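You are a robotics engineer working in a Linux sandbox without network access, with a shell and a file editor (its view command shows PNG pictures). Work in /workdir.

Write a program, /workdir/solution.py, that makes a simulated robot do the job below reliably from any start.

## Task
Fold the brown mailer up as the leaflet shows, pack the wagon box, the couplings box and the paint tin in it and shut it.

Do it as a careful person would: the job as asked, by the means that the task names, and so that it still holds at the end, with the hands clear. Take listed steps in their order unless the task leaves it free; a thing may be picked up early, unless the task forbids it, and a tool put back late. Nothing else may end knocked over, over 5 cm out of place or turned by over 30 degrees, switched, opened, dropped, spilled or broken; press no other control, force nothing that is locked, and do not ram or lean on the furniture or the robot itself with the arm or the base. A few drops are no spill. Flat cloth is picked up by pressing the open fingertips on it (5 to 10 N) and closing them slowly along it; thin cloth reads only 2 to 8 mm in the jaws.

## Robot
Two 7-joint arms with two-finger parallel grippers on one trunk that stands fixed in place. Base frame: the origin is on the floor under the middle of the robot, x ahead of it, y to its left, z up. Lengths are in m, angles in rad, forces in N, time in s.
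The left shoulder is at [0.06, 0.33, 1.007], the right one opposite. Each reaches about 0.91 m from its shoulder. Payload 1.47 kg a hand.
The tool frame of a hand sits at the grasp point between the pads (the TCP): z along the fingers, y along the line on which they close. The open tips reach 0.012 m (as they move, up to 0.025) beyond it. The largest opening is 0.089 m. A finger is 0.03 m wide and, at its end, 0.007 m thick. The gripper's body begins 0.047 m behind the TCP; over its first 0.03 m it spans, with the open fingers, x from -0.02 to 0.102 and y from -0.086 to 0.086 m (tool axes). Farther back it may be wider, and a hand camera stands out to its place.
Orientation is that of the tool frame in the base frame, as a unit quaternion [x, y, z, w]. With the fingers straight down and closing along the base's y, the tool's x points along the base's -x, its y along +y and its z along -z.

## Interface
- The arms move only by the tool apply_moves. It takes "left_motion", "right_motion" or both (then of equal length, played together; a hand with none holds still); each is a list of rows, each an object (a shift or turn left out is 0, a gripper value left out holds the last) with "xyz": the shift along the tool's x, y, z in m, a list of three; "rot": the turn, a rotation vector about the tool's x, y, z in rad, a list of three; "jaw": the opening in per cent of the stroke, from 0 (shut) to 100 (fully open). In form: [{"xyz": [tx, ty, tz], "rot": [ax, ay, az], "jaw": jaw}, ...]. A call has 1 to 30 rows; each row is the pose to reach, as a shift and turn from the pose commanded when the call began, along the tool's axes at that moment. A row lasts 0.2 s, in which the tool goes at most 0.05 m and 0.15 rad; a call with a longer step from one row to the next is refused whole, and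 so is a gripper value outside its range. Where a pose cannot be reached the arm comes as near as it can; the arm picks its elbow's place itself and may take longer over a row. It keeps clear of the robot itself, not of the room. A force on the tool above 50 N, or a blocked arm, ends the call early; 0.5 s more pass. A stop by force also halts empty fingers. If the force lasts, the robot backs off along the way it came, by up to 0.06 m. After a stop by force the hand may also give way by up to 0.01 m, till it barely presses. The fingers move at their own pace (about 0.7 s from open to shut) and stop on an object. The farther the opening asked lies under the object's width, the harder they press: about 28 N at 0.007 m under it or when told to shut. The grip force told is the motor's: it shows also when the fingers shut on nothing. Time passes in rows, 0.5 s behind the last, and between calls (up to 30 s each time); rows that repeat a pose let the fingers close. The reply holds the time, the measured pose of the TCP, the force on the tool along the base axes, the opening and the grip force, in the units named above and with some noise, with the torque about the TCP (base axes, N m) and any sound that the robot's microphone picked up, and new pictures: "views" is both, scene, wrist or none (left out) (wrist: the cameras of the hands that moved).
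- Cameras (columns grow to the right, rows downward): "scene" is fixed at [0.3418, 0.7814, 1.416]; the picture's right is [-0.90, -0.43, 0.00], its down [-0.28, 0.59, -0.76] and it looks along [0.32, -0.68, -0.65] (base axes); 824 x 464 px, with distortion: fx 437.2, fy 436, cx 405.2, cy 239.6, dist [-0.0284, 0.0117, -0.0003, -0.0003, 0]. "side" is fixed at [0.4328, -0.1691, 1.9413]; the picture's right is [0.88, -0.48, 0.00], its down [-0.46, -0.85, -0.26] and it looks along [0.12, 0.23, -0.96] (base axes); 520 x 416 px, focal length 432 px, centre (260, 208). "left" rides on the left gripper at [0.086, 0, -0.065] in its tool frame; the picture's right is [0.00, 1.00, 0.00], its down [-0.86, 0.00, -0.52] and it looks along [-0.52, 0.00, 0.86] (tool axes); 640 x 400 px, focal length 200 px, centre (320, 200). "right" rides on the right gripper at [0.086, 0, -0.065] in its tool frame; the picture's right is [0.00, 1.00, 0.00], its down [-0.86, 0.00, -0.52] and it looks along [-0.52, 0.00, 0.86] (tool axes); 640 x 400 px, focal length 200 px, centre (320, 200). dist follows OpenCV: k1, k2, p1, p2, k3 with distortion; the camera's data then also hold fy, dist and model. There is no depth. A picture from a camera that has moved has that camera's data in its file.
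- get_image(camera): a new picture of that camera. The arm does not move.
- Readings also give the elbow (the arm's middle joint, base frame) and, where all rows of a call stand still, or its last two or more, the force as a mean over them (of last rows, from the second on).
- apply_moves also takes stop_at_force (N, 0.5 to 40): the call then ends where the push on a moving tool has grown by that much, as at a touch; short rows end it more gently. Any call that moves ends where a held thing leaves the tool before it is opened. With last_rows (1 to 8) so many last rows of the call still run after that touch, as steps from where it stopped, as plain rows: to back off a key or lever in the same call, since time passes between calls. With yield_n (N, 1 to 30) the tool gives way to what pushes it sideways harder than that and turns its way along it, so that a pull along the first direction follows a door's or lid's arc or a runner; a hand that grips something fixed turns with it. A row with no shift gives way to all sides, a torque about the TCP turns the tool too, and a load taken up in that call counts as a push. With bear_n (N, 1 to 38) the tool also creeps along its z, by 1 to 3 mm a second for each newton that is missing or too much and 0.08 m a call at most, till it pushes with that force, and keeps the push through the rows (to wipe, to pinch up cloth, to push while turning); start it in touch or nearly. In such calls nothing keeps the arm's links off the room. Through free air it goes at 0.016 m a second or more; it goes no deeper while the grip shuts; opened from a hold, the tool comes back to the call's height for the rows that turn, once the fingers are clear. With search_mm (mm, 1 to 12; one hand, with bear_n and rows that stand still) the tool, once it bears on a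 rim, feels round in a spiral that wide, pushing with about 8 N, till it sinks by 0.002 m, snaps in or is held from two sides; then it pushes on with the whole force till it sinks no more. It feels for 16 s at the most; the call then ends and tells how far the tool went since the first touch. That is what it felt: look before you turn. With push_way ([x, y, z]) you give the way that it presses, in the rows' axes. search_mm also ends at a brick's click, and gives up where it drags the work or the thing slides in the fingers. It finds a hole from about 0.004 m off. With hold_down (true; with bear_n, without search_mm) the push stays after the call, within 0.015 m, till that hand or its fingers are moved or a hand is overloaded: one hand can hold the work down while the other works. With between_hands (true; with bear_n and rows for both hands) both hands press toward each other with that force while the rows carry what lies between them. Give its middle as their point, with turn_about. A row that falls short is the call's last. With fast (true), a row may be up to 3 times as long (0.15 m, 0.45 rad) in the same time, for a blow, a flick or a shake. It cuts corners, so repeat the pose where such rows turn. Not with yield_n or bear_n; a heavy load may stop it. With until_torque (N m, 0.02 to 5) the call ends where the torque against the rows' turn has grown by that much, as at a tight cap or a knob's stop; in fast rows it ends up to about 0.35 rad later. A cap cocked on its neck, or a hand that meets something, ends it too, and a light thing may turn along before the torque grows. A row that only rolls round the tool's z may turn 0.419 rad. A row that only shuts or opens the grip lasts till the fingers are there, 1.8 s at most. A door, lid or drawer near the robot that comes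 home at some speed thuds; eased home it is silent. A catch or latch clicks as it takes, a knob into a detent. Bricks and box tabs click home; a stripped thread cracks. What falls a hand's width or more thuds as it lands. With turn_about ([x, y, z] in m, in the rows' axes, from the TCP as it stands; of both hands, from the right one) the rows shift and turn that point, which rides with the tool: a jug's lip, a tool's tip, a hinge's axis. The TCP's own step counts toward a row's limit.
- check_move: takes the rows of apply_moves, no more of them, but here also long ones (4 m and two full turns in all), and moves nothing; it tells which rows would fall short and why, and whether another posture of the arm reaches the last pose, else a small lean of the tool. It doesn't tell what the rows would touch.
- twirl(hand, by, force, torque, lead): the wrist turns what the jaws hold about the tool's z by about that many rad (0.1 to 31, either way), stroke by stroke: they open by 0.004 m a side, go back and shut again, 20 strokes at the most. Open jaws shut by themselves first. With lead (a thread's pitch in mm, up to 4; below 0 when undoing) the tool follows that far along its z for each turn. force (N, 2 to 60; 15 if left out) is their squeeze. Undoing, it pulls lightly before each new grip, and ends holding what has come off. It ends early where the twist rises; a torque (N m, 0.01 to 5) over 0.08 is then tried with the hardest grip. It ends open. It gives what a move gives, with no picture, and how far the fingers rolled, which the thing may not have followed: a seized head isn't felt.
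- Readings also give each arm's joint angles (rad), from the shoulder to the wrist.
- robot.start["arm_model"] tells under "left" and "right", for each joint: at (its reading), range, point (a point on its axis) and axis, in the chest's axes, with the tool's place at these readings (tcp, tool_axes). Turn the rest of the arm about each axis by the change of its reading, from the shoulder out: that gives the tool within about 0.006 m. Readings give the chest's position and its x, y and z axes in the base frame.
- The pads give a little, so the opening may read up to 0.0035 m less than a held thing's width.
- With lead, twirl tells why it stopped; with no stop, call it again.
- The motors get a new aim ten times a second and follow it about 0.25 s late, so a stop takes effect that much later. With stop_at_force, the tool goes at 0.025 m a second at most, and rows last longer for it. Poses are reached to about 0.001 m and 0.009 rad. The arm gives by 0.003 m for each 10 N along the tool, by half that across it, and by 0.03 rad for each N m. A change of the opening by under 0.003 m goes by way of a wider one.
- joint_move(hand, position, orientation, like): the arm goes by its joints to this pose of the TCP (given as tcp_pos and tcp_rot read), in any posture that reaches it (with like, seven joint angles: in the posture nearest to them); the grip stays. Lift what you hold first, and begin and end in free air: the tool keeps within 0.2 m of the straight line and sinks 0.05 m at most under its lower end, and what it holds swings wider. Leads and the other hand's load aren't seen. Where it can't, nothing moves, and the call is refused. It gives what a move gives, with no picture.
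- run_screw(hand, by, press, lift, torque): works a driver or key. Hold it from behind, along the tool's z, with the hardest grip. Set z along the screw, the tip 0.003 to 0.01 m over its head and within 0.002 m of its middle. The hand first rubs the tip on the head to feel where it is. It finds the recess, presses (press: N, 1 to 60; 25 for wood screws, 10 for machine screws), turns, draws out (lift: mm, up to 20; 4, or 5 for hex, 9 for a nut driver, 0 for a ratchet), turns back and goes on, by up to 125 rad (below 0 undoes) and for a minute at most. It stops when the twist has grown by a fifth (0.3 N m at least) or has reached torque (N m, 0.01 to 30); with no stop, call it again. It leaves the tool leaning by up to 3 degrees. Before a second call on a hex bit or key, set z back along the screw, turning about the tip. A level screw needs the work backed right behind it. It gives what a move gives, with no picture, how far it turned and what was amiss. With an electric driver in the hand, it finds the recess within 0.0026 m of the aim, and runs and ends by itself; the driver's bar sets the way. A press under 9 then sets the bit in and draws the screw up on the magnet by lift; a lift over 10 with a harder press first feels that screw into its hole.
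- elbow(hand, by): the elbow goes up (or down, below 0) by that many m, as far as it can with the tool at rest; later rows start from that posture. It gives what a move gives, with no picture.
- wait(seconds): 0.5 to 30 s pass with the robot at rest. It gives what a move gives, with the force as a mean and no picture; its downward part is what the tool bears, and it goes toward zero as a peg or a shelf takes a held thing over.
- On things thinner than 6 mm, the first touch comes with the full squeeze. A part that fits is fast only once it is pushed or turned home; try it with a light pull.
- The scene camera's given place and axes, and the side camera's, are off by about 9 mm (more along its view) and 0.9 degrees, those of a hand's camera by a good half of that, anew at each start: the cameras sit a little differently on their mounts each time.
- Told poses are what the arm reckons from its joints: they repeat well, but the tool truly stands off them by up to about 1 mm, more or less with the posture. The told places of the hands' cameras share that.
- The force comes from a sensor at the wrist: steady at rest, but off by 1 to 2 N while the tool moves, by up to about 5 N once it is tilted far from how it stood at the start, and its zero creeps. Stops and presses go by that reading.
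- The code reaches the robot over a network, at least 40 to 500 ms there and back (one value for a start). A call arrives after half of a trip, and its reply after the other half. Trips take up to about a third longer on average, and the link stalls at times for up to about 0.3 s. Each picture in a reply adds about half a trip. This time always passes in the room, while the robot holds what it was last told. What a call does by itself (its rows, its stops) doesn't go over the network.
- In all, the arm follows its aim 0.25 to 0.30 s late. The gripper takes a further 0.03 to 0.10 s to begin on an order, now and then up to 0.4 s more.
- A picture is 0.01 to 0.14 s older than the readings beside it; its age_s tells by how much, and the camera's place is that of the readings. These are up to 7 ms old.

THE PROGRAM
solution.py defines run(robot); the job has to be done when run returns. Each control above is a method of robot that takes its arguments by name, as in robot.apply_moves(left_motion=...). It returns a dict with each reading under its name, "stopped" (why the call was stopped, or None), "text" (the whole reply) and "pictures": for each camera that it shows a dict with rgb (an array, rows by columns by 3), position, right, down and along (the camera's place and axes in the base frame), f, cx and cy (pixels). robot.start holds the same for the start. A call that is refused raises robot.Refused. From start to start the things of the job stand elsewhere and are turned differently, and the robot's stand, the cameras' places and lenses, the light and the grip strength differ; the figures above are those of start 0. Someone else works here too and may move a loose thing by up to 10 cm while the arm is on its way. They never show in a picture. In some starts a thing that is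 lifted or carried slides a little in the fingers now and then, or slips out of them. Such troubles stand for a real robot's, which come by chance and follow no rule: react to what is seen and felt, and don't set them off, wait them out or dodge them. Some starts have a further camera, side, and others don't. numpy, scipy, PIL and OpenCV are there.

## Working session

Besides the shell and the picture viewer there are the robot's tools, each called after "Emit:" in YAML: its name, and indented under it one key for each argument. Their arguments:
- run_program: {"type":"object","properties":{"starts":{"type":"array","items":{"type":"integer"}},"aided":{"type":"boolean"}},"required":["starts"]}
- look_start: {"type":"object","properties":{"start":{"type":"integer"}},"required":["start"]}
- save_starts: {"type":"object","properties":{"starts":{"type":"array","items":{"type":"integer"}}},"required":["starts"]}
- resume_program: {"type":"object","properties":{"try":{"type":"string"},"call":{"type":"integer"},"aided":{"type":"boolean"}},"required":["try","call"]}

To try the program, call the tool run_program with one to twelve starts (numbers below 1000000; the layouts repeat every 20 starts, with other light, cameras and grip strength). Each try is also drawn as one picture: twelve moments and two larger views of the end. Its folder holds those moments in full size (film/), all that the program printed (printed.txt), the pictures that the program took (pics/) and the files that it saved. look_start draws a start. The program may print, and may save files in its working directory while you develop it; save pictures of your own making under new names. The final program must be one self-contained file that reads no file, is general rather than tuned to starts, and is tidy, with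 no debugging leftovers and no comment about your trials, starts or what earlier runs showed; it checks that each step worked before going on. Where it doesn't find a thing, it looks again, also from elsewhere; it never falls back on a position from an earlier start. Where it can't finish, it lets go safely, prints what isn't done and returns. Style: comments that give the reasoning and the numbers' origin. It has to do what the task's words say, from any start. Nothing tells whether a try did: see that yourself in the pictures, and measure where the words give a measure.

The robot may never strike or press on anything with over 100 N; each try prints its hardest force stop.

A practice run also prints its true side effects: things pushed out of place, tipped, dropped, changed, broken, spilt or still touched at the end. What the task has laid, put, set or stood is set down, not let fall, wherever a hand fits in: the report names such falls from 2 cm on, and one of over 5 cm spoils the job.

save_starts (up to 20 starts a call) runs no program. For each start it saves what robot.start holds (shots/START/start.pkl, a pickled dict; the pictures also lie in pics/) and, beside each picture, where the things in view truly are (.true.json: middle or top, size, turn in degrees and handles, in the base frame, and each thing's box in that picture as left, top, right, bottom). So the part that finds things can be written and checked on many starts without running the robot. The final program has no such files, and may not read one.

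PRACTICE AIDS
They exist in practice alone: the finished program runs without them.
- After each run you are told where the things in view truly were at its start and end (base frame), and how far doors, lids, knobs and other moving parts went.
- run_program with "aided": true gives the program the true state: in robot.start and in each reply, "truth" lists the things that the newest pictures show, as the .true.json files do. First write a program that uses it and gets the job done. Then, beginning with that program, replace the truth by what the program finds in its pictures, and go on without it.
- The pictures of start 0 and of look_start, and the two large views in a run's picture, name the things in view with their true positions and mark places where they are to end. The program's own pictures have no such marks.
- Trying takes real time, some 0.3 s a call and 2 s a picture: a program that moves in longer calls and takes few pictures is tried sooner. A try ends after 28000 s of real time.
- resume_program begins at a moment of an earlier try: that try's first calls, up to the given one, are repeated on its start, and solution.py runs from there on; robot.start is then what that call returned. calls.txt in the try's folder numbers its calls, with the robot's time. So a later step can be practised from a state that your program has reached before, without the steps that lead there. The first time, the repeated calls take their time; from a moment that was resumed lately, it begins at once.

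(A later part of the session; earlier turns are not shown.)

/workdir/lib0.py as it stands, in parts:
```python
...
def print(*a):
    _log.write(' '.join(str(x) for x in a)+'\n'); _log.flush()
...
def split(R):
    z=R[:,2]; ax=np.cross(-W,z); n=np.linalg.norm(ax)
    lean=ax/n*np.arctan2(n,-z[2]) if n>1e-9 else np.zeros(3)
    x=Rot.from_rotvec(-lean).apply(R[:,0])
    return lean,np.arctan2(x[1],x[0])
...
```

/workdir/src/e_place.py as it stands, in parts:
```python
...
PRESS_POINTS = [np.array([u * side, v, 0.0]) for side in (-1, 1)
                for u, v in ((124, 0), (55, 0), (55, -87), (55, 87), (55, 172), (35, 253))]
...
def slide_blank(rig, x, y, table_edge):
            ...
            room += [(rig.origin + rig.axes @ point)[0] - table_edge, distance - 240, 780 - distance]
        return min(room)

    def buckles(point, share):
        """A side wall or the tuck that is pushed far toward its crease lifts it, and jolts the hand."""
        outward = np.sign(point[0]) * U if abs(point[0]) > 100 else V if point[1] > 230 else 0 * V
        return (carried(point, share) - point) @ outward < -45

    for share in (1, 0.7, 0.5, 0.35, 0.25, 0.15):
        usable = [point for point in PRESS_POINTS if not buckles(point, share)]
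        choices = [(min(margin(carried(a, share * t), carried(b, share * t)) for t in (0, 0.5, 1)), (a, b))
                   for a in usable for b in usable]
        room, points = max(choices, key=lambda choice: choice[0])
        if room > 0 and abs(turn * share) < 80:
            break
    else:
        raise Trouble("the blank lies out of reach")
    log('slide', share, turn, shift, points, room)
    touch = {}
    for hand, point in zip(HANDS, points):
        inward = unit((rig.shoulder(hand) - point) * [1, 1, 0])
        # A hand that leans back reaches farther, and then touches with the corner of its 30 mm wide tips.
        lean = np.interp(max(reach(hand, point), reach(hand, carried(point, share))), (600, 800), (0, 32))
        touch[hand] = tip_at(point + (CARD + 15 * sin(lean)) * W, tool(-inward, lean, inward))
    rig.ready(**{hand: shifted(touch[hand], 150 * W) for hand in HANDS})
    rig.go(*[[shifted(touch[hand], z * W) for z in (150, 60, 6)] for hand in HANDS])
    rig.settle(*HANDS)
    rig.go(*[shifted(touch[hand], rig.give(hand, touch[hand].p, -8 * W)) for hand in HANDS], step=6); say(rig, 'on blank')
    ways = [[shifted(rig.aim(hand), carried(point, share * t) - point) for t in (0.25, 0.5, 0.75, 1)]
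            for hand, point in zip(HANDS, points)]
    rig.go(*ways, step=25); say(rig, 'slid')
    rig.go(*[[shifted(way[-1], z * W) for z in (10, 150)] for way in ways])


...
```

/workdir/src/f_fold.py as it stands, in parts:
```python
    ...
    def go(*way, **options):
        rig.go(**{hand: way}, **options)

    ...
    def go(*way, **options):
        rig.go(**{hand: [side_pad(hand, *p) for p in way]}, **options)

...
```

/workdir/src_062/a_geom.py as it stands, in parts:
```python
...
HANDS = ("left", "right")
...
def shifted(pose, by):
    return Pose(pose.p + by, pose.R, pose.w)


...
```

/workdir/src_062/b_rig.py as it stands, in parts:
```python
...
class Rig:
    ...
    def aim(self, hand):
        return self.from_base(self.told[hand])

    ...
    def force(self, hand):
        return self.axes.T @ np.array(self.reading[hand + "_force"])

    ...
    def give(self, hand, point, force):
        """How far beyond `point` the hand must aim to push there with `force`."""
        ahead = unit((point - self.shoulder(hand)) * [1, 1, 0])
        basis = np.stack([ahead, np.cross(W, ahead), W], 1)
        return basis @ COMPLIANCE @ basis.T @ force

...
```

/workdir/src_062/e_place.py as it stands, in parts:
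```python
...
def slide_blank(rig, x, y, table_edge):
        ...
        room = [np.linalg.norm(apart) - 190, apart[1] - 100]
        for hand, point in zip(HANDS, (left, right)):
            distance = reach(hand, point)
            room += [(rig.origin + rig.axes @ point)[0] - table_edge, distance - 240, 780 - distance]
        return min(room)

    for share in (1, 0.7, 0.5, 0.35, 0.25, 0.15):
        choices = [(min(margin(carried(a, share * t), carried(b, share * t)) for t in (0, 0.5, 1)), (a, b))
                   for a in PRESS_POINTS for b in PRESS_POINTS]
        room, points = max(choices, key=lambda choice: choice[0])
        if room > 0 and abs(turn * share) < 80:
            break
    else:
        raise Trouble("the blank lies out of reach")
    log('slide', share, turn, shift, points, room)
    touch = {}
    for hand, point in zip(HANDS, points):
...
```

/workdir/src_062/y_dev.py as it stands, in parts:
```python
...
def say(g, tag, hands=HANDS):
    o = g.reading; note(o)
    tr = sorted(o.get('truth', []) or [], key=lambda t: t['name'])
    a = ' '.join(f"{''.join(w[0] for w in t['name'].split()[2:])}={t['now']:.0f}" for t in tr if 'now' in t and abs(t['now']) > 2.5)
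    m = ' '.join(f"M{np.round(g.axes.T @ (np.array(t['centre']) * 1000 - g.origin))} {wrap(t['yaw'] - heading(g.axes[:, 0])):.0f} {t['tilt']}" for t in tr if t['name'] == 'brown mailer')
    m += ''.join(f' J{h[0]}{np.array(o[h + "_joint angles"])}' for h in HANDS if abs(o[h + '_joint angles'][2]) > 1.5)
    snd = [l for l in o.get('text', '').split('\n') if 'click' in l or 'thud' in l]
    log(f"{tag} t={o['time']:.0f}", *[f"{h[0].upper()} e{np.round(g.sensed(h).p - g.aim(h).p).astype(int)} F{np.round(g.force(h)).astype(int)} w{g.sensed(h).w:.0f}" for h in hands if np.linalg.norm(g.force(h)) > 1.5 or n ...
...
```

```bash
cd /workdir && cat sl.py slsim.py src/y_dev.py; ls runs | tail -15; for s in 103 104 110 117; do echo == $s; grep -n -B3 -A3 "RESUME" runs/064_start$s/log.txt | cut -c1-260 | head -30; done
```

```text
import glob,re,numpy as np
rows=[]
for f in sorted(glob.glob('runs/05[5-9]_*/log.txt')+glob.glob('runs/06*/log.txt')):
    t=open(f).read(); t=t[:t.find('STEP raise the back')]
    for m in re.finditer(r'slide (\S+) (\S+) \[(.*?)\] \(array\(\[(.*?)\]\), array\(\[(.*?)\]\)\).*?\n(.*?)(?=LOOK)',t,re.S):
        sh,turn=float(m[1]),float(m[2]); s=np.array(m[3].split(),float); P=[np.array(m[i].split(','),float) for i in (4,5)]
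        b=m[6]; on=re.search(r'on blank.*',b); F=[int(x.split()[2]) for x in re.findall(r'F\[(.*?)\]',on[0])] if on else []
        st=re.findall(r'RESUME stopped in row (\d+) \((\w)',b)
        a=np.radians(turn*sh); R=np.array([[np.cos(a),-np.sin(a),0],[np.sin(a),np.cos(a),0],[0,0,1]]); M=np.array([0,60,0])
        mv=[np.round(M+R@(p-M)+s*sh-p)[:2] for p in P]
        rows.append((len(st)>0,f[5:16],P[0][:2],mv[0],P[1][:2],mv[1],F,st))
print(len(rows),sum(r[0] for r in rows))
for r in rows:
    if r[0]: print(*r[1:])
print('--- no stop, long strokes')
for r in rows:
    if not r[0] and np.linalg.norm(r[5])>90 and r[5][0]<-60: print(*r[1:])
# offline: does slide_blank find press points from every layout, with a lagging blank?
import glob,re,sys,json
for f in ('a_geom','b_rig','c_shape','e_place'): exec(open(f'src/{f}.py').read())
def log(*a):
    global L; L=a
class Stop(Exception): pass
class R(Rig):
    def __init__(s): pass
    def ready(s,**k): raise Stop
seen={}
for f in sorted(glob.glob('runs/05[5-9]_*/log.txt')+glob.glob('runs/06*/log.txt')):
    t=open(f).read(); m=re.findall(r'LOOK v4 t=\d+ \((\d+),(-?\d+),[\d.]+,(-?\d+)\)',t); e=re.search(r'edge ([\d.]+) flat at ([\d.]+) ([\d.]+)',t)
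    if m and e: seen[int(f.split('start')[1].split('/')[0])%20]=[float(v) for v in (*m[-1],*e.groups())]
for k,(x,y,yaw,edge,X,Y) in sorted(seen.items()):
    out=[]
    for n in range(14):
        if np.hypot(x-X,y-Y)<30 and abs(wrap(yaw+90))<10 and edge+6<x<X+12: break
        r=R(); r.origin=np.array([x,y,740.]); r.axes=rot(W,yaw)
        try: slide_blank(r,X,Y,edge+15)
        except Stop: pass
        except Trouble: out.append('FAIL'); break
        _,share,turn,shift,pts,room=L
        out.append(f'{share}:{pts[0][0]:.0f},{pts[0][1]:.0f}/{pts[1][0]:.0f},{pts[1][1]:.0f}({room:.0f})')
        mid=r.origin+r.axes@(MIDDLE+shift*share*0.65); yaw+=turn*share*0.4; x,y=(mid-rot(W,yaw)@MIDDLE)[:2]
    print(k,len(out),*out[:5])

import pickle
np.set_printoptions(precision=1, suppress=True, linewidth=200)
_log = open('log.txt', 'w')
def log(*a):
    _log.write(' '.join(str(x) for x in a) + '\n'); _log.flush()
TRUTH = {}
def note(o):
    for t in o.get('truth', []) or []: TRUTH[t['name'].replace('brown mailer ', '')] = t
def true_pose(T):
    t = T['brown mailer']; c = np.array(t['centre'][:2]) * 1000; y = np.radians(t['yaw'])
    R = np.array([[np.cos(y), -np.sin(y)], [np.sin(y), np.cos(y)]]); A = [[1, 0, 0], [0, 1, 0], [0, 0, 57.3]]; b = [0, 0, 0]
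    for n, p in (('front wall', (0, -56.5)), ('back wall', (0, 56.5)), ('left outer wall', (-93.2, 0)), ('right outer wall', (93.2, 0))):
        if n in T:
            q = R @ p; d = np.array(T[n]['pivot'][:2]) * 1000 - c - q
            if abs(d).max() < 2.2:
                A += [[1, 0, -q[1]], [0, 1, q[0]]]; b += list(d)
                A += [[0, 0, 50]]; b += [50 * np.radians(wrap(heading(T[n]['axis']) - t['yaw'], 90))]
    d = np.linalg.lstsq(np.array(A, float), np.array(b, float), rcond=None)[0]
    return np.array([*(c + d[:2]), t['yaw'] + np.degrees(d[2])])
def truth_frame(g): pass
def truth_angles(g=None):
    return {''.join(w[0] for w in n.split()): t['now'] for n, t in TRUTH.items() if 'now' in t}
def say(g, tag, hands=HANDS):
    o = g.reading; note(o)
    tr = sorted(o.get('truth', []) or [], key=lambda t: t['name'])
    a = ' '.join(f"{''.join(w[0] for w in t['name'].split()[2:])}={t['now']:.0f}" for t in tr if 'now' in t and abs(t['now']) > 2.5)
    m = ' '.join(f"M{np.round(g.axes.T @ (np.array(t['centre']) * 1000 - g.origin))} {wrap(t['yaw'] - heading(g.axes[:, 0])):.0f} {t['tilt']}" for t in tr if t['name'] == 'brown mailer')
    m += ''.join(f' J{h[0]}{np.array(o[h + "_joint angles"])}' for h in HANDS if abs(o[h + '_joint angles'][2]) > 1.5)
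    snd = [l for l in o.get('text', '').split('\n') if 'click' in l or 'thud' in l]
    log(f"{tag} t={o['time']:.0f}", *[f"{h[0].upper()} e{np.round(g.sensed(h).p - g.aim(h).p).astype(int)} F{np.round(g.force(h)).astype(int)} w{g.sensed(h).w:.0f}" for h in hands if np.linalg.norm(g.force(h)) > 1.5 or np.linalg.norm(g.sensed(h).p - g.aim(h).p) > 2.5], '|', a, m, '|', o.get('stopped') or '', *snd)
def heard(o):
    l = [l for l in o.get('text', '').split('\n') if l and not l.startswith(('left_', 'right_', 'time', 'chest', 'truth', 'left joints', 'right joints', 'stopped', 'stops so'))]
    if l: log('HEARD', l)
_n = [0]; _calls = [0]; _seen = {}; _shots = []
class Counted:
    def __init__(s, r): s._r = r; s.start = r.start; s.Refused = r.Refused; s.last = r.start
    def __getattr__(s, k):
        def f(**kw):
            _calls[0] += 1; s.last = getattr(s._r, k)(**kw); return s.last
        return f
def keep(job, cam):
    o = job.robot.last; note(o); c = dict(o['pictures'][cam]); T = {t['name'].replace('brown mailer ', ''): t for t in o.get('truth', []) or []}
    _seen.update(T); c['png'] = cv2.imencode('.png', c.pop('rgb'))[1]
    pickle.dump(dict(pictures={cam: c}, truth=T, state=dict(job.state), mounts=dict(job.mounts)), open(f'view_{_n[0]:03d}_{cam}.pkl', 'wb')); _n[0] += 1
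def short(n): return ''.join(w[0] for w in n.split()) if ' ' in n else n
def report(job):
    s = job.state; e = ''
    if 'brown mailer' in _seen: e = np.array([s['x'], s['y'], s['yaw']]) - true_pose(_seen)
    log(f"LOOK v{_n[0]} t={job.rig.reading['time']:.0f} ({s['x']:.0f},{s['y']:.0f},{s['z']:.1f},{s['yaw']:.0f}) err{e}", *[f'{short(n)}={s[n]:.0f}' for n in PANELS if abs(s[n]) > 2.5]); _seen.clear()
def broke(e):
    import traceback; log('TROUBLE', e, [l.name + ':' + str(l.lineno) for l in traceback.extract_tb(e.__traceback__)][1:])
def mark(job, name):
    log(f"STEP {name} call={_calls[0]} t={job.rig.reading['time']:.0f}")
    pickle.dump({k: ({t.name: v for t, v in job.goods.items()} if k == 'goods' else getattr(job, k)) for k in ('mounts', 'state', 'table_edge', 'goods', 'work_place')} | dict(call=_calls[0], w={h: job.rig.told[h].w for h in HANDS}), open(f"job_{name.replace(' ', '_')}.pkl", 'wb'))
def begin(job, steps):
    job.robot = job.rig.robot = Counted(job.robot)
    if RESUME:
        name, blob, _ = min(RESUME, key=lambda r: abs(r[2] - job.robot.start['time'])); d = pickle.loads(blob); _calls[0] = d.pop('call')
        for h, w in d.pop('w').items(): job.rig.told[h] = job.rig.told[h]._replace(w=w)
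        d['goods'] = {t: d['goods'][t.name] for t in PACKING if t.name in d['goods']}
        job.__dict__.update(d); job.adopt(job.state)
        steps = steps[[n for n, _ in steps].index(name):]
    return steps[:[n for n, _ in steps].index(UNTIL) + 1] if UNTIL else steps
062_start96
062_start98
063_start87
064_start100
064_start103
064_start104
064_start105
064_start107
064_start108
064_start109
064_start110
064_start112
064_start117
064_start118
064_start119
== 103
9-edge 186.19889427948118 flat at 336.9141673712171 160.0
10-slide 1 -16.898470454723792 [-139.2   59.3    0. ] (array([-124.,    0.,    0.]), array([ 55., 172.,   0.])) 39.46201309154179
11-on blank t=34 L e[1 1 5] F[-4 -3 15] w0 R e[-1  1  5] F[ 1 -1  8] w0 |  M[-2.  0.  2.] -0 0 | 
12:RESUME stopped in row 7 (left hand): the force on the tool passed its limit a 1
13:RESUME stopped in row 5 (left hand): the force on the tool passed its limit a 0
14-TROUBLE stopped in row 5 (left hand): the force on the tool passed its limit at 50 N (the readings are from after the stop); the commanded pose is now the measured one ['<lambda>:1419', 'slide_blank:720', 'go:217']
15-blank 1.3747987747192383 0.9973614775725593
16-LOOK v7 t=47 (336,111,738.7,-86) err[-0.3 -1.   0.1]
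== 104
9-edge 294.7715943910939 flat at 440 220.0
10-slide 1 -39.337489993548175 [-83.4  37.5   0. ] (array([-124.,    0.,    0.]), array([ 55., -87.,   0.])) 9.022611780671781
11-on blank t=31 L e[1 1 5] F[-3 -1 13] w0 R e[-1  2  5] F[-1  0  7] w0 |  M[-0.  1.  3.] -0 0 | 
12:RESUME stopped in row 3 (right hand): the force on the tool passed its limit  5
13:RESUME stopped in row 6 (right hand): the force on the tool passed its limit  3
14:RESUME stopped in row 7 (right hand): the force on the tool passed its limit  0
15:RESUME stopped in row 5 (right hand): the force on the tool passed its limit  0
16-TROUBLE stopped in row 5 (right hand): the force on the tool passed its limit at 50 N (the readings are from after the stop); the commanded pose is now the measured one ['<lambda>:1419', 'slide_blank:720', 'go:217']
17-blank 1.1569054126739502 0.9935691318327974
18-LOOK v7 t=48 (479,221,738.3,-83) err[-1.  -0.   0.4]
--
115-mid t=471 L e[ 0 -1  1] F[-3 -1  4] w48 R e[-5  4 13] F[ 0  0 17] w0 | fw=87 lbe=90 lfe=90 liw=40 low=90 lwt=89 rbe=89 rfe=90 riw=96 row=90 rwt=84 M[-0. -0.  2.] 0 0 | 
116-low0 t=473 L e[1 0 2] F[-2 -1  4] w33 R e[-5  4 13] F[ 1  0 17] w0 | fw=87 lbe=90 lfe=90 liw=65 low=90 lwt=90 rbe=89 rfe=90 riw=96 row=90 rwt=84 M[-0. -0.  2.] 0 0 | 
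117-low t=474 L e[ 1 -1 -1] F[-1  1 -5] w15 R e[-5  3 13] F[ 1 -1 17] w0 | fw=87 lbe=89 lfe=90 liw=102 low=89 lwt=72 rbe=89 rfe=90 riw=96 row=90 rwt=84 M[-0. -0.  3.] 0 1 | 
118:RESUME stopped in row 1 (right hand): the force on the tool passed its limit  3
119-pinch t=477 L e[1 0 7] F[ 1 -8 21] w9 R e[-4  3 13] F[ 1  0 17] w0 | fw=87 lbe=90 lfe=90 liw=109 low=90 lwt=72 rbe=89 rfe=90 riw=96 row=90 rwt=84 M[ 2. -0.  2.] 0 0 | 
120-9.299999999999999 23.5
121-eased 9.299999999999999 5.0
== 110
9-edge 192.54358804150525 flat at 364.20190664256427 174.52114398553857
10-slide 1 31.981272488001935 [-173.   -34.5    0. ] (array([-124.,    0.,    0.]), array([ 55., 172.,   0.])) 44.09269392187008
11-on blank t=28 L e[0 1 4] F[-1 -3 10] w0 R e[-2  0  4] F[ 1 -2 10] w0 |  M[-1.  0.  2.] 0 0 | 
12:RESUME stopped in row 11 (left hand): the force on the tool passed its limit  1
13-slid t=32 L e[1 4 4] F[ 4  2 11] w0 R e[1 3 5] F[ 3  0 10] w0 |  M[-133.  -16.    3.] 22 0 | 
14-blank 1.3016645908355713 0.9943820224719101
15-LOOK v7 t=37 (373,176,739.3,-89) err[-1.   0.4  0.1]
--
99-HEARD ['heard: click, click']
100-stroked t=382 L e[-1  1  2] F[0 0 5] w63 R e[-3  1  3] F[-1  2  4] w9 | lbe=68 lfe=72 liw=3 low=15 lwt=22 rbe=90 rfe=90 riw=99 row=90 rwt=82 M[-0. -1.  1.] 1 0 |  heard: click, click
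101-drawn in t=383 L e[-1  0  2] F[-1 -1  4] w63 R e[-3  1  3] F[-1  2  4] w9 | lbe=84 lfe=86 liw=3 low=15 lwt=22 rbe=90 rfe=90 riw=99 row=90 rwt=82 M[-0. -1.  1.] 1 0 | 
102:RESUME stopped in row 3 (left hand): the held thing left the tool; the comman 5
103-unheld t=386 L e[ 0 -1 -3] F[ 1 -1  0] w60 R e[-3  1  2] F[0 1 0] w9 | bw=87 fw=87 lbe=77 lfe=81 l=-23 rbe=90 rfe=90 riw=99 row=90 rwt=82 M[-0. -1.  2.] 1 0 | 
104-open t=388 L e[ 0 -1 -3] F[ 1 -1  0] w60 R e[-3  1  2] F[0 1 0] w30 | bw=87 fw=87 lbe=77 lfe=81 l=-23 rbe=90 rfe=90 riw=98 row=90 rwt=82 M[-0. -1.  1.] 1 0 | 
105-seat t=394 L e[ 0 -1 -3] F[ 1 -1  0] w60 R e[-7  3 17] F[-1  0 22] w0 | bw=87 fw=87 lfe=81 l=-23 rbe=90 rfe=90 riw=90 row=90 rwt=91 tf=17 M[-0. -1.  1.] 1 0 | 
--
111-raise t=423 L e[0 0 1] F[-1 -1  2] w20 R e[-5  3 16] F[-1 -1 19] w0 | bw=86 fw=87 lfe=85 liw=12 low=52 lwt=46 rbe=90 rfe=90 riw=88 row=90 rwt=91 M[0. 0. 1.] -0 0 | 
112-up t=426 L e[1 0 2] F[-1  0  2] w61 R e[-5  3 16] F[ 0 -1 20] w0 | fw=87 lbe=90 lfe=90 liw=10 low=90 lwt=48 rbe=90 rfe=90 riw=88 row=90 rwt=91 M[0. 0. 1.] -0 0 | 
113-mid t=428 L e[0 0 2] F[-1 -1  3] w48 R e[-5  3 16] F[-1 -1 19] w0 | fw=87 lbe=90 lfe=90 liw=27 low=90 lwt=98 rbe=90 rfe=90 riw=88 row=90 rwt=91 M[0. 0. 1.] -0 0 | 
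114:RESUME stopped in row 5 (left hand): the held thing left the tool; the comman 0
115-low0 t=431 L e[0 0 1] F[ 2 -1  1] w32 R e[-5  3 16] F[ 0 -1 22] w0 | fw=87 lbe=90 lfe=90 liw=58 low=90 lwt=98 rbe=90 rfe=90 riw=88 row=90 rwt=91 M[-1.  0.  1.] -0 0 | 
116-low t=432 L e[ 1  0 -2] F[ 3  0 -5] w16 R e[-6  3 16] F[ 0 -1 21] w0 | fw=87 lbe=89 lfe=89 liw=98 low=89 lwt=74 rbe=90 rfe=90 riw=88 row=90 rwt=91 M[-1.  0.  2.] -0 0 | 
117-pinch t=434 L e[0 0 4] F[-2 -5 10] w10 R e[-6  3 16] F[ 0 -1 22] w0 | fw=87 lbe=90 lfe=90 liw=106 low=90 lwt=75 rbe=90 rfe=90 riw=88 row=90 rwt=91 M[-1.  0.  1.] -0 0 | 
--
196-before t=695 L e[0 0 0] F[ 0 -2 -1] w78 R e[0 1 1] F[-3  0  0] w0 | bw=89 lbe=90 liw=86 llw=88 lwt=93 l=46 rbe=90 riw=88 rlw=88 rwt=92 tf=45 M[-0.  1.  1.] -0 0 | 
197-on lid t=696 R e[0 1 0] F[-3  0  0] w0 | bw=89 fw=87 lbe=90 liw=86 llw=88 lwt=93 l=49 rbe=90 riw=88 rlw=88 tf=45 M[ 1. -2.  1.] -0 0 | 
198-78 t=698 L e[0 0 1] F[ 0 -3  1] w69 R e[0 1 0] F[-3  2  1] w0 | bw=89 fw=87 lbe=90 liw=86 llw=88 lwt=93 l=51 rbe=90 riw=88 rlw=88 tf=76 M[ 1. -1.  1.] -0 0 | 
199:RESUME stopped in row 5 (left hand): the held thing left the tool; the comman 0
200:RESUME stopped in row 4 (left hand): the held thing left the tool; the comman 0
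201-120 t=702 L e[ 1 -1  0] F[ 1 -4  1] w47 R e[1 4 0] F[-4  3  0] w0 | bw=89 fw=87 lbe=90 liw=86 llw=88 lwt=93 l=52 rbe=90 riw=88 rlw=88 tf=113 M[1. 2. 1.] -0 0 | 
== 117
9-edge 224.4577541495082 flat at 371.546489249532 178.9278935497192
10-slide 1 -49.706147337532144 [-21.3  39.1   0. ] (array([-124.,    0.,    0.]), array([ 55., -87.,   0.])) 9.022611780671753
11-on blank t=26 L e[0 0 3] F[-2 -2 12] w0 R e[-1  1  3] F[ 2 -1  6] w0 |  M[-1.  1.  0.] -0 0 | 
12:RESUME stopped in row 2 (right hand): the force on the tool passed its limit  6
13:RESUME stopped in row 6 (left hand): the force on the tool passed its limit a 3
14:RESUME stopped in row 5 (right hand): the force on the tool passed its limit  2
15-TROUBLE stopped in row 5 (right hand): the force on the tool passed its limit at 50 N (the readings are from after the stop); the commanded pose is now the measured one ['<lambda>:1419', 'slide_blank:720', 'go:217']
16-blank 1.2658681869506836 0.9913294797687862
17-LOOK v7 t=38 (390,153,740.5,-69) err[-0.3 -1.  -0.2]
18-slide 1 -31.61979228410911 [-10.7 -14.3   0. ] (array([-124.,    0.,    0.]), array([ 55., -87.,   0.])) 9.02261178067181
19-on blank t=44 L e[1 0 3] F[ 0 -2  8] w0 R e[-1  1  3] F[ 1 -1  6] w0 |  M[-1.  1.  0.] -0 0 | 
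20:RESUME stopped in row 6 (right hand): the force on the tool passed its limit  0
21-slid t=46 L e[2 1 3] F[ 1 -4 11] w0 |  M[-22.  37.   0.] -10 0 | 
22-blank 1.2382135391235352 0.9969418960244648
23-LOOK v9 t=50 (417,186,740.5,-79) err[-0.2 -1.4 -0.3]
--
58-(25, 21) t=161 L e[-1 13 16] F[ 3  9 25] w0 R e[ -1 -11  -2] F[ -1 -13   0] w44 | bw=67 fw=21 l=12 M[-2.  1.  1.] 0 0 | 
59-off t=162 L e[ 0 10 15] F[ 3  4 25] w0 R e[1 1 0] F[0 0 2] w42 | bw=67 fw=4 l=12 M[-2.  1.  1.] 0 0 | 
60-in t=164 L e[ 0 10 15] F[ 2  5 25] w0 R e[  0 -12  -1] F[  5 -16   5] w44 | bw=67 fw=34 l=12 M[-2.  1.  1.] 0 0 | 
61:RESUME stopped in row 2 (left hand): the force on the tool passed its limit a 9
62-over t=168 L e[-1 12 15] F[ 0  8 29] w0 R e[-4 -1  5] F[-1 -2  3] w14 | bw=64 fw=127 l=12 M[-3.  4.  1.] 1 0 | 
63-front t=176 L e[ 0 -2 -1] F[ 1  0 -1] w0 |  M[-3. -0.  1.] 1 0 | 
64-share 0.95 [12812, 12799]
--
124-raise t=435 R e[-5  4 15] F[-1  1 17] w0 | bw=86 fw=84 lfe=83 liw=14 low=55 lwt=41 rbe=90 rfe=89 riw=92 row=90 rwt=88 M[-1.  0.  1.] -0 0 | 
125-up t=437 R e[-5  4 15] F[ 0  2 17] w0 | fw=84 lbe=90 lfe=90 liw=15 low=90 lwt=45 rbe=90 rfe=89 riw=92 row=90 rwt=88 M[-1.  0.  1.] -0 0 | 
126-mid t=439 L e[ 0 -1  1] F[-1  0  3] w48 R e[-5  4 15] F[ 0  1 18] w0 | fw=84 lbe=90 lfe=90 liw=36 low=90 lwt=91 rbe=90 rfe=89 riw=92 row=90 rwt=88 M[-1.  0.  1.] -0 0 | 
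127:RESUME stopped in row 5 (left hand): the held thing left the tool; the comman 0
128-low0 t=443 L e[1 0 0] F[2 0 1] w34 R e[-5  4 15] F[ 1 -1 19] w0 | fw=84 lbe=90 lfe=90 liw=64 low=90 lwt=91 rbe=90 rfe=89 riw=92 row=90 rwt=88 M[-1.  0.  1.] -0 0 | 
129-low t=444 L e[ 1  0 -1] F[ 3  0 -6] w16 R e[-5  4 16] F[ 2 -1 20] w0 | fw=84 lbe=89 lfe=89 liw=99 low=89 lwt=74 rbe=90 rfe=89 riw=92 row=90 rwt=88 M[-1.  0.  3.] -0 1 | 
```

```bash
cd /workdir && grep -h -o "passed its limit at [0-9]* N" runs/*/log.txt runs/*/printed.txt runs/*/calls.txt 2>/dev/null | sort | uniq -c; python3 sl.py | cut -c1-220 | head -50; ls runs/064_start103 | grep -v view_ | head -30
```

```text
     43 passed its limit at 50 N
      2 passed its limit at 55 N
      2 passed its limit at 57 N
      6 passed its limit at 58 N
      2 passed its limit at 62 N
      2 passed its limit at 68 N
      2 passed its limit at 71 N
158 25
057_start3/ [-55. 172.] [-104.   69.] [190.   0.] [-162.    7.] [7, 10] [('6', 'r'), ('5', 'r')]
057_start5/ [-55.  87.] [-113.  -38.] [190.   0.] [-102.   98.] [9, 8] [('3', 'r'), ('4', 'r')]
057_start5/ [-55. 172.] [-121.  -38.] [190.   0.] [-71.  84.] [5, 9] [('7', 'r')]
057_start8/ [-55.  87.] [-74. -50.] [190.   0.] [-78. 135.] [9, 12] [('3', 'r'), ('6', 'r'), ('5', 'r')]
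059_start29 [-124.    0.] [145. -47.] [-35. 253.] [-148. -126.] [3, 5] [('7', 'r')]
059_start30 [-55.   0.] [-133.  -55.] [190.   0.] [-171.   75.] [8, 11] [('3', 'r'), ('4', 'r')]
059_start30 [-55. 172.] [-197.  -75.] [190.   0.] [-143.   72.] [5, 10] [('4', 'r'), ('8', 'r'), ('4', 'r')]
059_start31 [-35. 253.] [-116.   33.] [190.   0.] [-132.   19.] [6, 7] [('3', 'r'), ('9', 'r')]
060_start40 [-190.    0.] [ 0. -4.] [55. 87.] [  9. -37.] [7, 5] [('4', 'l')]
060_start43 [-55. 172.] [-104.   69.] [190.   0.] [-163.    7.] [8, 9] [('4', 'r'), ('7', 'r'), ('5', 'r')]
060_start45 [-55.  87.] [-113.  -38.] [190.   0.] [-103.   98.] [8, 10] [('4', 'r'), ('7', 'r')]
060_start48 [-55.  87.] [-74. -53.] [190.   0.] [-80. 136.] [14, 16] [('3', 'r'), ('5', 'r')]
060_start48 [-55.  87.] [-50. -33.] [190.   0.] [-43. 118.] [14, 16] [('4', 'r'), ('6', 'r')]
060_start48 [-55. 172.] [-68. -30.] [190.   0.] [-18.  89.] [13, 14] [('2', 'r'), ('5', 'r'), ('4', 'r')]
060_start50 [-55.   0.] [-134.  -54.] [190.   0.] [-170.   75.] [7, 9] [('3', 'r'), ('4', 'r')]
060_start50 [-55.  87.] [-156.  -65.] [190.   0.] [-146.   72.] [7, 6] [('5', 'r'), ('5', 'r')]
062_start83 [-55. 172.] [-105.   70.] [124.   0.] [-162.   26.] [9, 12] [('8', 'r'), ('4', 'r')]
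062_start85 [-124.    0.] [-59. -55.] [124.   0.] [-90.  64.] [14, 10] [('2', 'r')]
062_start89 [-55. -87.] [222.  98.] [-35. 253.] [-126. -149.] [3, 6] [('7', 'r')]
062_start90 [-124.    0.] [-121.  -92.] [124.   0.] [-159.   41.] [13, 9] [('3', 'r'), ('7', 'r'), ('6', 'r')]
064_start10 [-124.    0.] [-151.   98.] [ 55. 172.] [-109.   38.] [15, 8] [('7', 'l'), ('5', 'l')]
064_start10 [-124.    0.] [-93. 130.] [ 55. -87.] [-189.   36.] [13, 7] [('3', 'r'), ('6', 'r'), ('7', 'r'), ('5', 'r')]
064_start11 [-124.    0.] [-122.  -91.] [ 55. 172.] [-241.  -22.] [10, 10] [('11', 'l')]
064_start11 [-124.    0.] [-23. 155.] [ 55. -87.] [-153.   49.] [12, 6] [('2', 'r'), ('6', 'l'), ('5', 'r')]
064_start11 [-124.    0.] [-24.  60.] [ 55. -87.] [-96. -21.] [8, 6] [('6', 'r')]
--- no stop, long strokes
056_start9/ [124.   0.] [ 10. 144.] [-35. 253.] [-128.  -77.] [6, 7] []
057_start9/ [ 55. -87.] [126. 219.] [ 35. 253.] [-190.  -69.] [5, 7] []
059_start24 [-55. 172.] [-5. 46.] [190.   0.] [-162.  -68.] [5, 5] []
059_start26 [-190.    0.] [-82. -30.] [124.   0.] [-91.  46.] [11, 10] []
059_start29 [-55. -87.] [208. 104.] [-35. 253.] [-140. -143.] [3, 5] []
059_start29 [-55. -87.] [156.  65.] [ 55. 172.] [-122.   32.] [3, 4] []
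059_start29 [-190.    0.] [207. -96.] [ 55. 172.] [-118.   21.] [3, 4] []
059_start37 [-55. 172.] [84. 41.] [190.   0.] [-133.  -85.] [5, 9] []
059_start39 [-190.    0.] [ -11. -119.] [124.   0.] [-68.  62.] [8, 6] []
060_start49 [-55. -87.] [222.  99.] [-35. 253.] [-126. -149.] [5, 7] []
060_start49 [-55. -87.] [193.  61.] [ 55. 172.] [-109.    7.] [7, 7] []
060_start49 [-190.    0.] [ 242. -126.] [ 55. 172.] [-100.  -15.] [5, 4] []
060_start50 [-55. 172.] [-124.  -56.] [190.   0.] [-77.  48.] [6, 8] []
061_start64 [-124.    0.] [-94. 123.] [124.   0.] [-147.  -29.] [12, 7] []
061_start66 [-124.    0.] [-87. -11.] [ 55. 172.] [-129.   24.] [13, 6] []
061_start69 [ 55. -87.] [135. 205.] [ 55. 172.] [-117.    3.] [8, 6] []
061_start71 [-124.    0.] [-131.   35.] [ 55. 172.] [-123.   26.] [5, 4] []
061_start77 [-55. 172.] [86. 39.] [124.   0.] [-112.  -36.] [10, 10] []
061_start79 [-124.    0.] [-21. -83.] [124.   0.] [-68.  61.] [6, 8] []
062_start79 [-124.    0.] [-21. -83.] [124.   0.] [-67.  61.] [8, 7] []
062_start89 [-55. -87.] [190.  61.] [ 55. 172.] [-115.    6.] [4, 4] []
062_start89 [-124.    0.] [195. -56.] [ 55. 172.] [-111.  -15.] [4, 3] []
064_start10 [-124.    0.] [-59. -59.] [ 55. 172.] [-168.    8.] [12, 6] []
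calls.txt
film
film.png
job_bend_the_lid_back.pkl
job_crease_the_lid's_flaps.pkl
job_curl_the_left_side_wall.pkl
job_fold_the_left_ears_in.pkl
job_fold_the_right_ears_in.pkl
job_lay_the_blank_out.pkl
job_lock_the_left_side_wall.pkl
job_lock_the_right_side_wall.pkl
job_pack_the_goods.pkl
job_put_the_wings_in.pkl
job_raise_the_back_wall.pkl
job_raise_the_front_wall.pkl
job_shut_the_lid.pkl
log.txt
pics
printed.txt
solution.py
```

```bash
cd /workdir && grep -E -o "passed its limit at (5[1-9]|[6-9][0-9]|[0-9]{3}) N" -r runs/*/log.txt runs/*/printed.txt runs/*/calls.txt | sort | uniq -c; head -30 runs/064_start104/calls.txt | cut -c1-250; cat runs/064_start104/printed.txt | cut -c1-300
```

```text
      1 runs/057_start14/log.txt:passed its limit at 57 N
      1 runs/057_start14/log.txt:passed its limit at 58 N
      1 runs/057_start14/printed.txt:passed its limit at 57 N
      1 runs/057_start14/printed.txt:passed its limit at 58 N
      1 runs/057_start5/log.txt:passed its limit at 68 N
      1 runs/057_start5/log.txt:passed its limit at 71 N
      1 runs/057_start5/printed.txt:passed its limit at 68 N
      1 runs/057_start5/printed.txt:passed its limit at 71 N
      1 runs/057_start7/log.txt:passed its limit at 55 N
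      1 runs/057_start7/log.txt:passed its limit at 58 N
      1 runs/057_start7/log.txt:passed its limit at 62 N
      1 runs/057_start7/printed.txt:passed its limit at 55 N
      1 runs/057_start7/printed.txt:passed its limit at 58 N
      1 runs/057_start7/printed.txt:passed its limit at 62 N
      1 runs/061_start73/log.txt:passed its limit at 58 N
      1 runs/061_start73/printed.txt:passed its limit at 58 N
1 3.9 s joint_move
2 6.0 s joint_move
3 6.4 s get_image
4 6.9 s get_image
5 11.4 s joint_move
6 16.1 s joint_move
7 16.4 s get_image
8 16.9 s get_image
9 20.8 s apply_moves
10 21.2 s get_image
11 25.9 s joint_move
12 28.0 s apply_moves
13 29.9 s apply_moves
14 31.2 s apply_moves
15 32.6 s apply_moves
16 34.7 s apply_moves
17 36.7 s apply_moves
18 38.5 s apply_moves
19 40.3 s apply_moves
20 42.0 s apply_moves
21 43.9 s apply_moves
22 45.6 s apply_moves
23 48.0 s apply_moves
24 48.4 s get_image
25 48.9 s get_image
26 51.5 s apply_moves
27 53.6 s apply_moves
28 54.9 s apply_moves
29 56.6 s apply_moves
30 58.7 s apply_moves
Broke off: stopped in row 5 (right hand): the force on the tool passed its limit at 50 N (the readings are from after the stop); the commanded pose is now the measured one
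The mailer is folded, packed and shut.
```

```bash
cd /workdir && for f in runs/06[0-4]_*/log.txt; do python3 - "$f" <<'E'
import sys,re
t=open(sys.argv[1]).read(); t=t[:t.find('STEP raise the back')]
on=re.findall(r'on blank.*',t); z=re.findall(r'heights (.*)',t); n=t.count('passed its limit')
F=[[int(x.split()[2]) for x in re.findall(r'F\[(.*?)\]',o)] for o in on]
print(sys.argv[1][5:-8],n,F[:6],re.sub('np.float64','',z[0])[:70] if z else '')
E
done | cut -c1-200
```

```text
060_start40 1 [[8, 5], [8, 6], [7, 5], [8, 5]] [(-0.019215014803425134), (0.8807849851964384)] 739.3605751498013
060_start42 0 [[11, 10]] [(1.659420081715325), (1.659420081715325)] 737.8819400532825
060_start43 4 [[8, 9], [7, 7]] [(-0.21906918869433412), (-0.6190691886944251)] 739.8604293236922
060_start45 2 [[8, 10], [7, 8]] [(0.042870531592257066), (-0.05712946840776567)] 739.6984896034056
060_start47 0 [[12, 9]] [(1.7083434724840991), (0.7083434724840991)] 738.1330166625138
060_start48 10 [[14, 16], [14, 16], [13, 14]] [(3.256365825816715), (2.756365825816829)] 736.984994309181
060_start49 0 [[5, 7], [7, 7], [5, 4], [7, 5], [8, 4], [9, 6]] [(1.0025125324850706), (1.0025125324850706)] 738.6388476025128
060_start50 6 [[7, 9], [7, 6], [6, 8], [4, 5]] [(-0.9457550985233638), (-0.9457550985233638)] 740.9871152335212
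060_start53 0 [[7, 9]] [(0.09895169804099169), (0.598951698040878)] 739.6424084369569
060_start54 0 [[9, 10]] [(0.815400200170302), (1.2154002001702793)] 738.6259599348276
060_start56 0 [[4, 3]] [(-1.4433433777371647), (-1.0433433777371874)] 740.984703512735
060_start58 0 [[6, 3], [6, 4], [6, 4], [8, 3], [8, 4], [6, 3]] [(-0.7307747768950357), (-0.43077477689508115)] 740.3721349118929
061_start60 0 [[7, 4], [9, 7], [8, 5]] [(0.15349745727883146), (0.05349745727892241)] 739.387862677719
061_start61 0 [[13, 10]] [(1.8025205170814615), (1.502520517081507)] 737.9388396179164
061_start64 0 [[12, 7]] [(0.6520438006973563), (1.8520438006974018)] 738.8893163343005
061_start66 0 [[13, 6]] [(1.5945153420080942), (1.0945153420079805)] 738.1468447929898
061_start69 0 [[8, 6], [7, 4], [7, 4], [8, 4], [8, 5], [8, 4]] [(1.2138328656376416), (0.6138328656376189)] 739.3275272693602
061_start71 0 [[5, 4]] [(-2.041105593936436), (-1.8411055939363905)] 741.5824657289343
061_start72 0 [[7, 6]] [(-1.827802061884995), (-1.1278020618850633)] 741.2691621968829
061_start73 0 [[8, 6]] [(0.0006720613883999249), (0.0006720613883999249)] 739.2406880736094
061_start74 0 [[12, 8]] [(1.5354825947358677), (1.335482594735936)] 738.105877540262
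061_start75 0 [[6, 7]] [(-1.6867610213485058), (-0.5867610213484831)] 741.3281211563464
061_start77 0 [[10, 10], [9, 9]] [(1.6685927831479148), (1.568592783147892)] 737.9727673518499
061_start79 0 [[6, 8]] [(-0.03167501610880663), (-0.631675016108943)] 739.8730351511067
062_start73 0 [[8, 6]] [(-0.15454797703148415), (-0.15454797703148415)] 739.4959081120294
062_start79 0 [[8, 7]] [(-0.07683188307828459), (-0.6768318830781936)] 740.0181920180761
062_start82 0 [[11, 10]] [(1.8046003512694142), (1.904600351269437)] 737.7367597837284
062_start83 3 [[9, 12]] [(0.8373897804635817), (1.13738978046365)] 738.7039703545342
062_start85 1 [[14, 10]] [(1.6921279032403618), (1.49212790324043)] 737.9492322317575
062_start87 0 [[8, 7]] [(-0.0692835695475651), (-0.2692835695474969)] 739.6106437045454
062_start88 0 [[13, 12]] [(1.5309609865853417), (1.5309609865853417)] 738.1103991484125
062_start89 1 [[3, 6], [4, 4], [4, 3], [6, 3], [6, 3], [6, 4]] [(-0.4929619491970243), (-0.39296194919700156)] 740.1343220841949
062_start90 3 [[13, 9]] [(1.13620728714033), (-0.06379271285971555)] 738.7051528478576
062_start93 0 [[9, 7]] [(0.6593909307392849), (0.7593909307393076)] 738.9819692042586
062_start96 0 [[6, 6]] [(-0.19663254271824826), (0.10336745728170627)] 740.0379926777161
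062_start98 0 [[7, 6], [11, 6], [11, 9]] [(0.834292533744815), (1.2342925337447923)] 739.5070676012531
063_start87 0 [] 
064_start100 0 [[10, 7], [12, 9], [13, 10]] [(1.7379592953965357), (2.1379592953966267)] 737.3034008396013
064_start103 3 [[15, 8], [14, 7]] [(0.8714882129577255), (0.7714882129578164)] 738.6698719220401
064_start104 5 [[13, 7], [7, 5]] [(1.476436048710866), (0.37643604871084335)] 738.264924086287
064_start105 0 [[12, 6]] [(0.7959784100463594), (0.39597841004626844)] 738.8453817249515
064_start107 0 [[6, 6]] [(-0.8982785687612704), (-0.39827856876127044)] 740.4396387037591
064_start108 0 [[6, 6]] [(-0.7465319389496017), (0.053468061050352844)] 740.4878920739475
064_start109 0 [[5, 5], [5, 5], [6, 6], [6, 5], [7, 4], [6, 4]] [(0.4346548508709702), (0.23465485087092475)] 739.4067052841269
064_start110 1 [[10, 10]] [(0.31369951262228923), (0.8136995126222892)] 739.3276606223756
064_start112 0 [[11, 7]] [(0.3239835750046005), (0.523983575004646)] 739.2173765599932
064_start117 5 [[12, 6], [8, 6], [7, 7]] [(-0.7802867920884182), (-0.6802867920883955)] 740.5216469270863
064_start118 0 [[4, 6], [9, 7], [9, 7]] [(-0.07757573633330139), (1.2224242636667668)] 739.6189358713311
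064_start119 0 [[6, 7], [8, 8]] [(-0.16077963034376808), (-0.2607796303437908)] 740.0021397653417
```

```bash
cd /workdir && rm -rf src_064 && cp -r src src_064 && python3 - <<'E'
p='src/e_place.py'; s=open(p).read()
a=s.index('    def buckles(point, share):'); b=s.index('    for share in (1, 0.7')
s=s[:a]+s[b:]
s=s.replace('''        usable = [point for point in PRESS_POINTS if not buckles(point, share)]
''','').replace('for a in usable for b in usable]','for a in PRESS_POINTS for b in PRESS_POINTS]')
s=s.replace('''    rig.go(*[shifted(touch[hand], rig.give(hand, touch[hand].p, -8 * W)) for hand in HANDS], step=6); say(rig, 'on blank')
''','''    zero = {hand: rig.force(hand) for hand in HANDS}
    rig.go(*[shifted(touch[hand], rig.give(hand, touch[hand].p, -6 * W)) for hand in HANDS], step=6); say(rig, 'first')
    # The pictures give the table's height to 2 mm, which is 4 N, so the sensor sets the push right.
    missing = {hand: np.clip(-6 + (rig.force(hand) - zero[hand])[2], -6, 6) * W for hand in HANDS}
    rig.go(*[shifted(rig.aim(hand), rig.give(hand, touch[hand].p, missing[hand])) for hand in HANDS]); say(rig, 'on blank')
''').replace("rig.go(*ways, step=25); say(rig, 'slid')","rig.go(*ways, step=12); say(rig, 'slid')")
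open(p,'w').write(s)
E
./mk until="lay the blank out" && python3 smoke.py | tail -3
```

```text
built 1670 lines 23:41:41
The mailer is folded, packed and shut.
41.400000000000006
```

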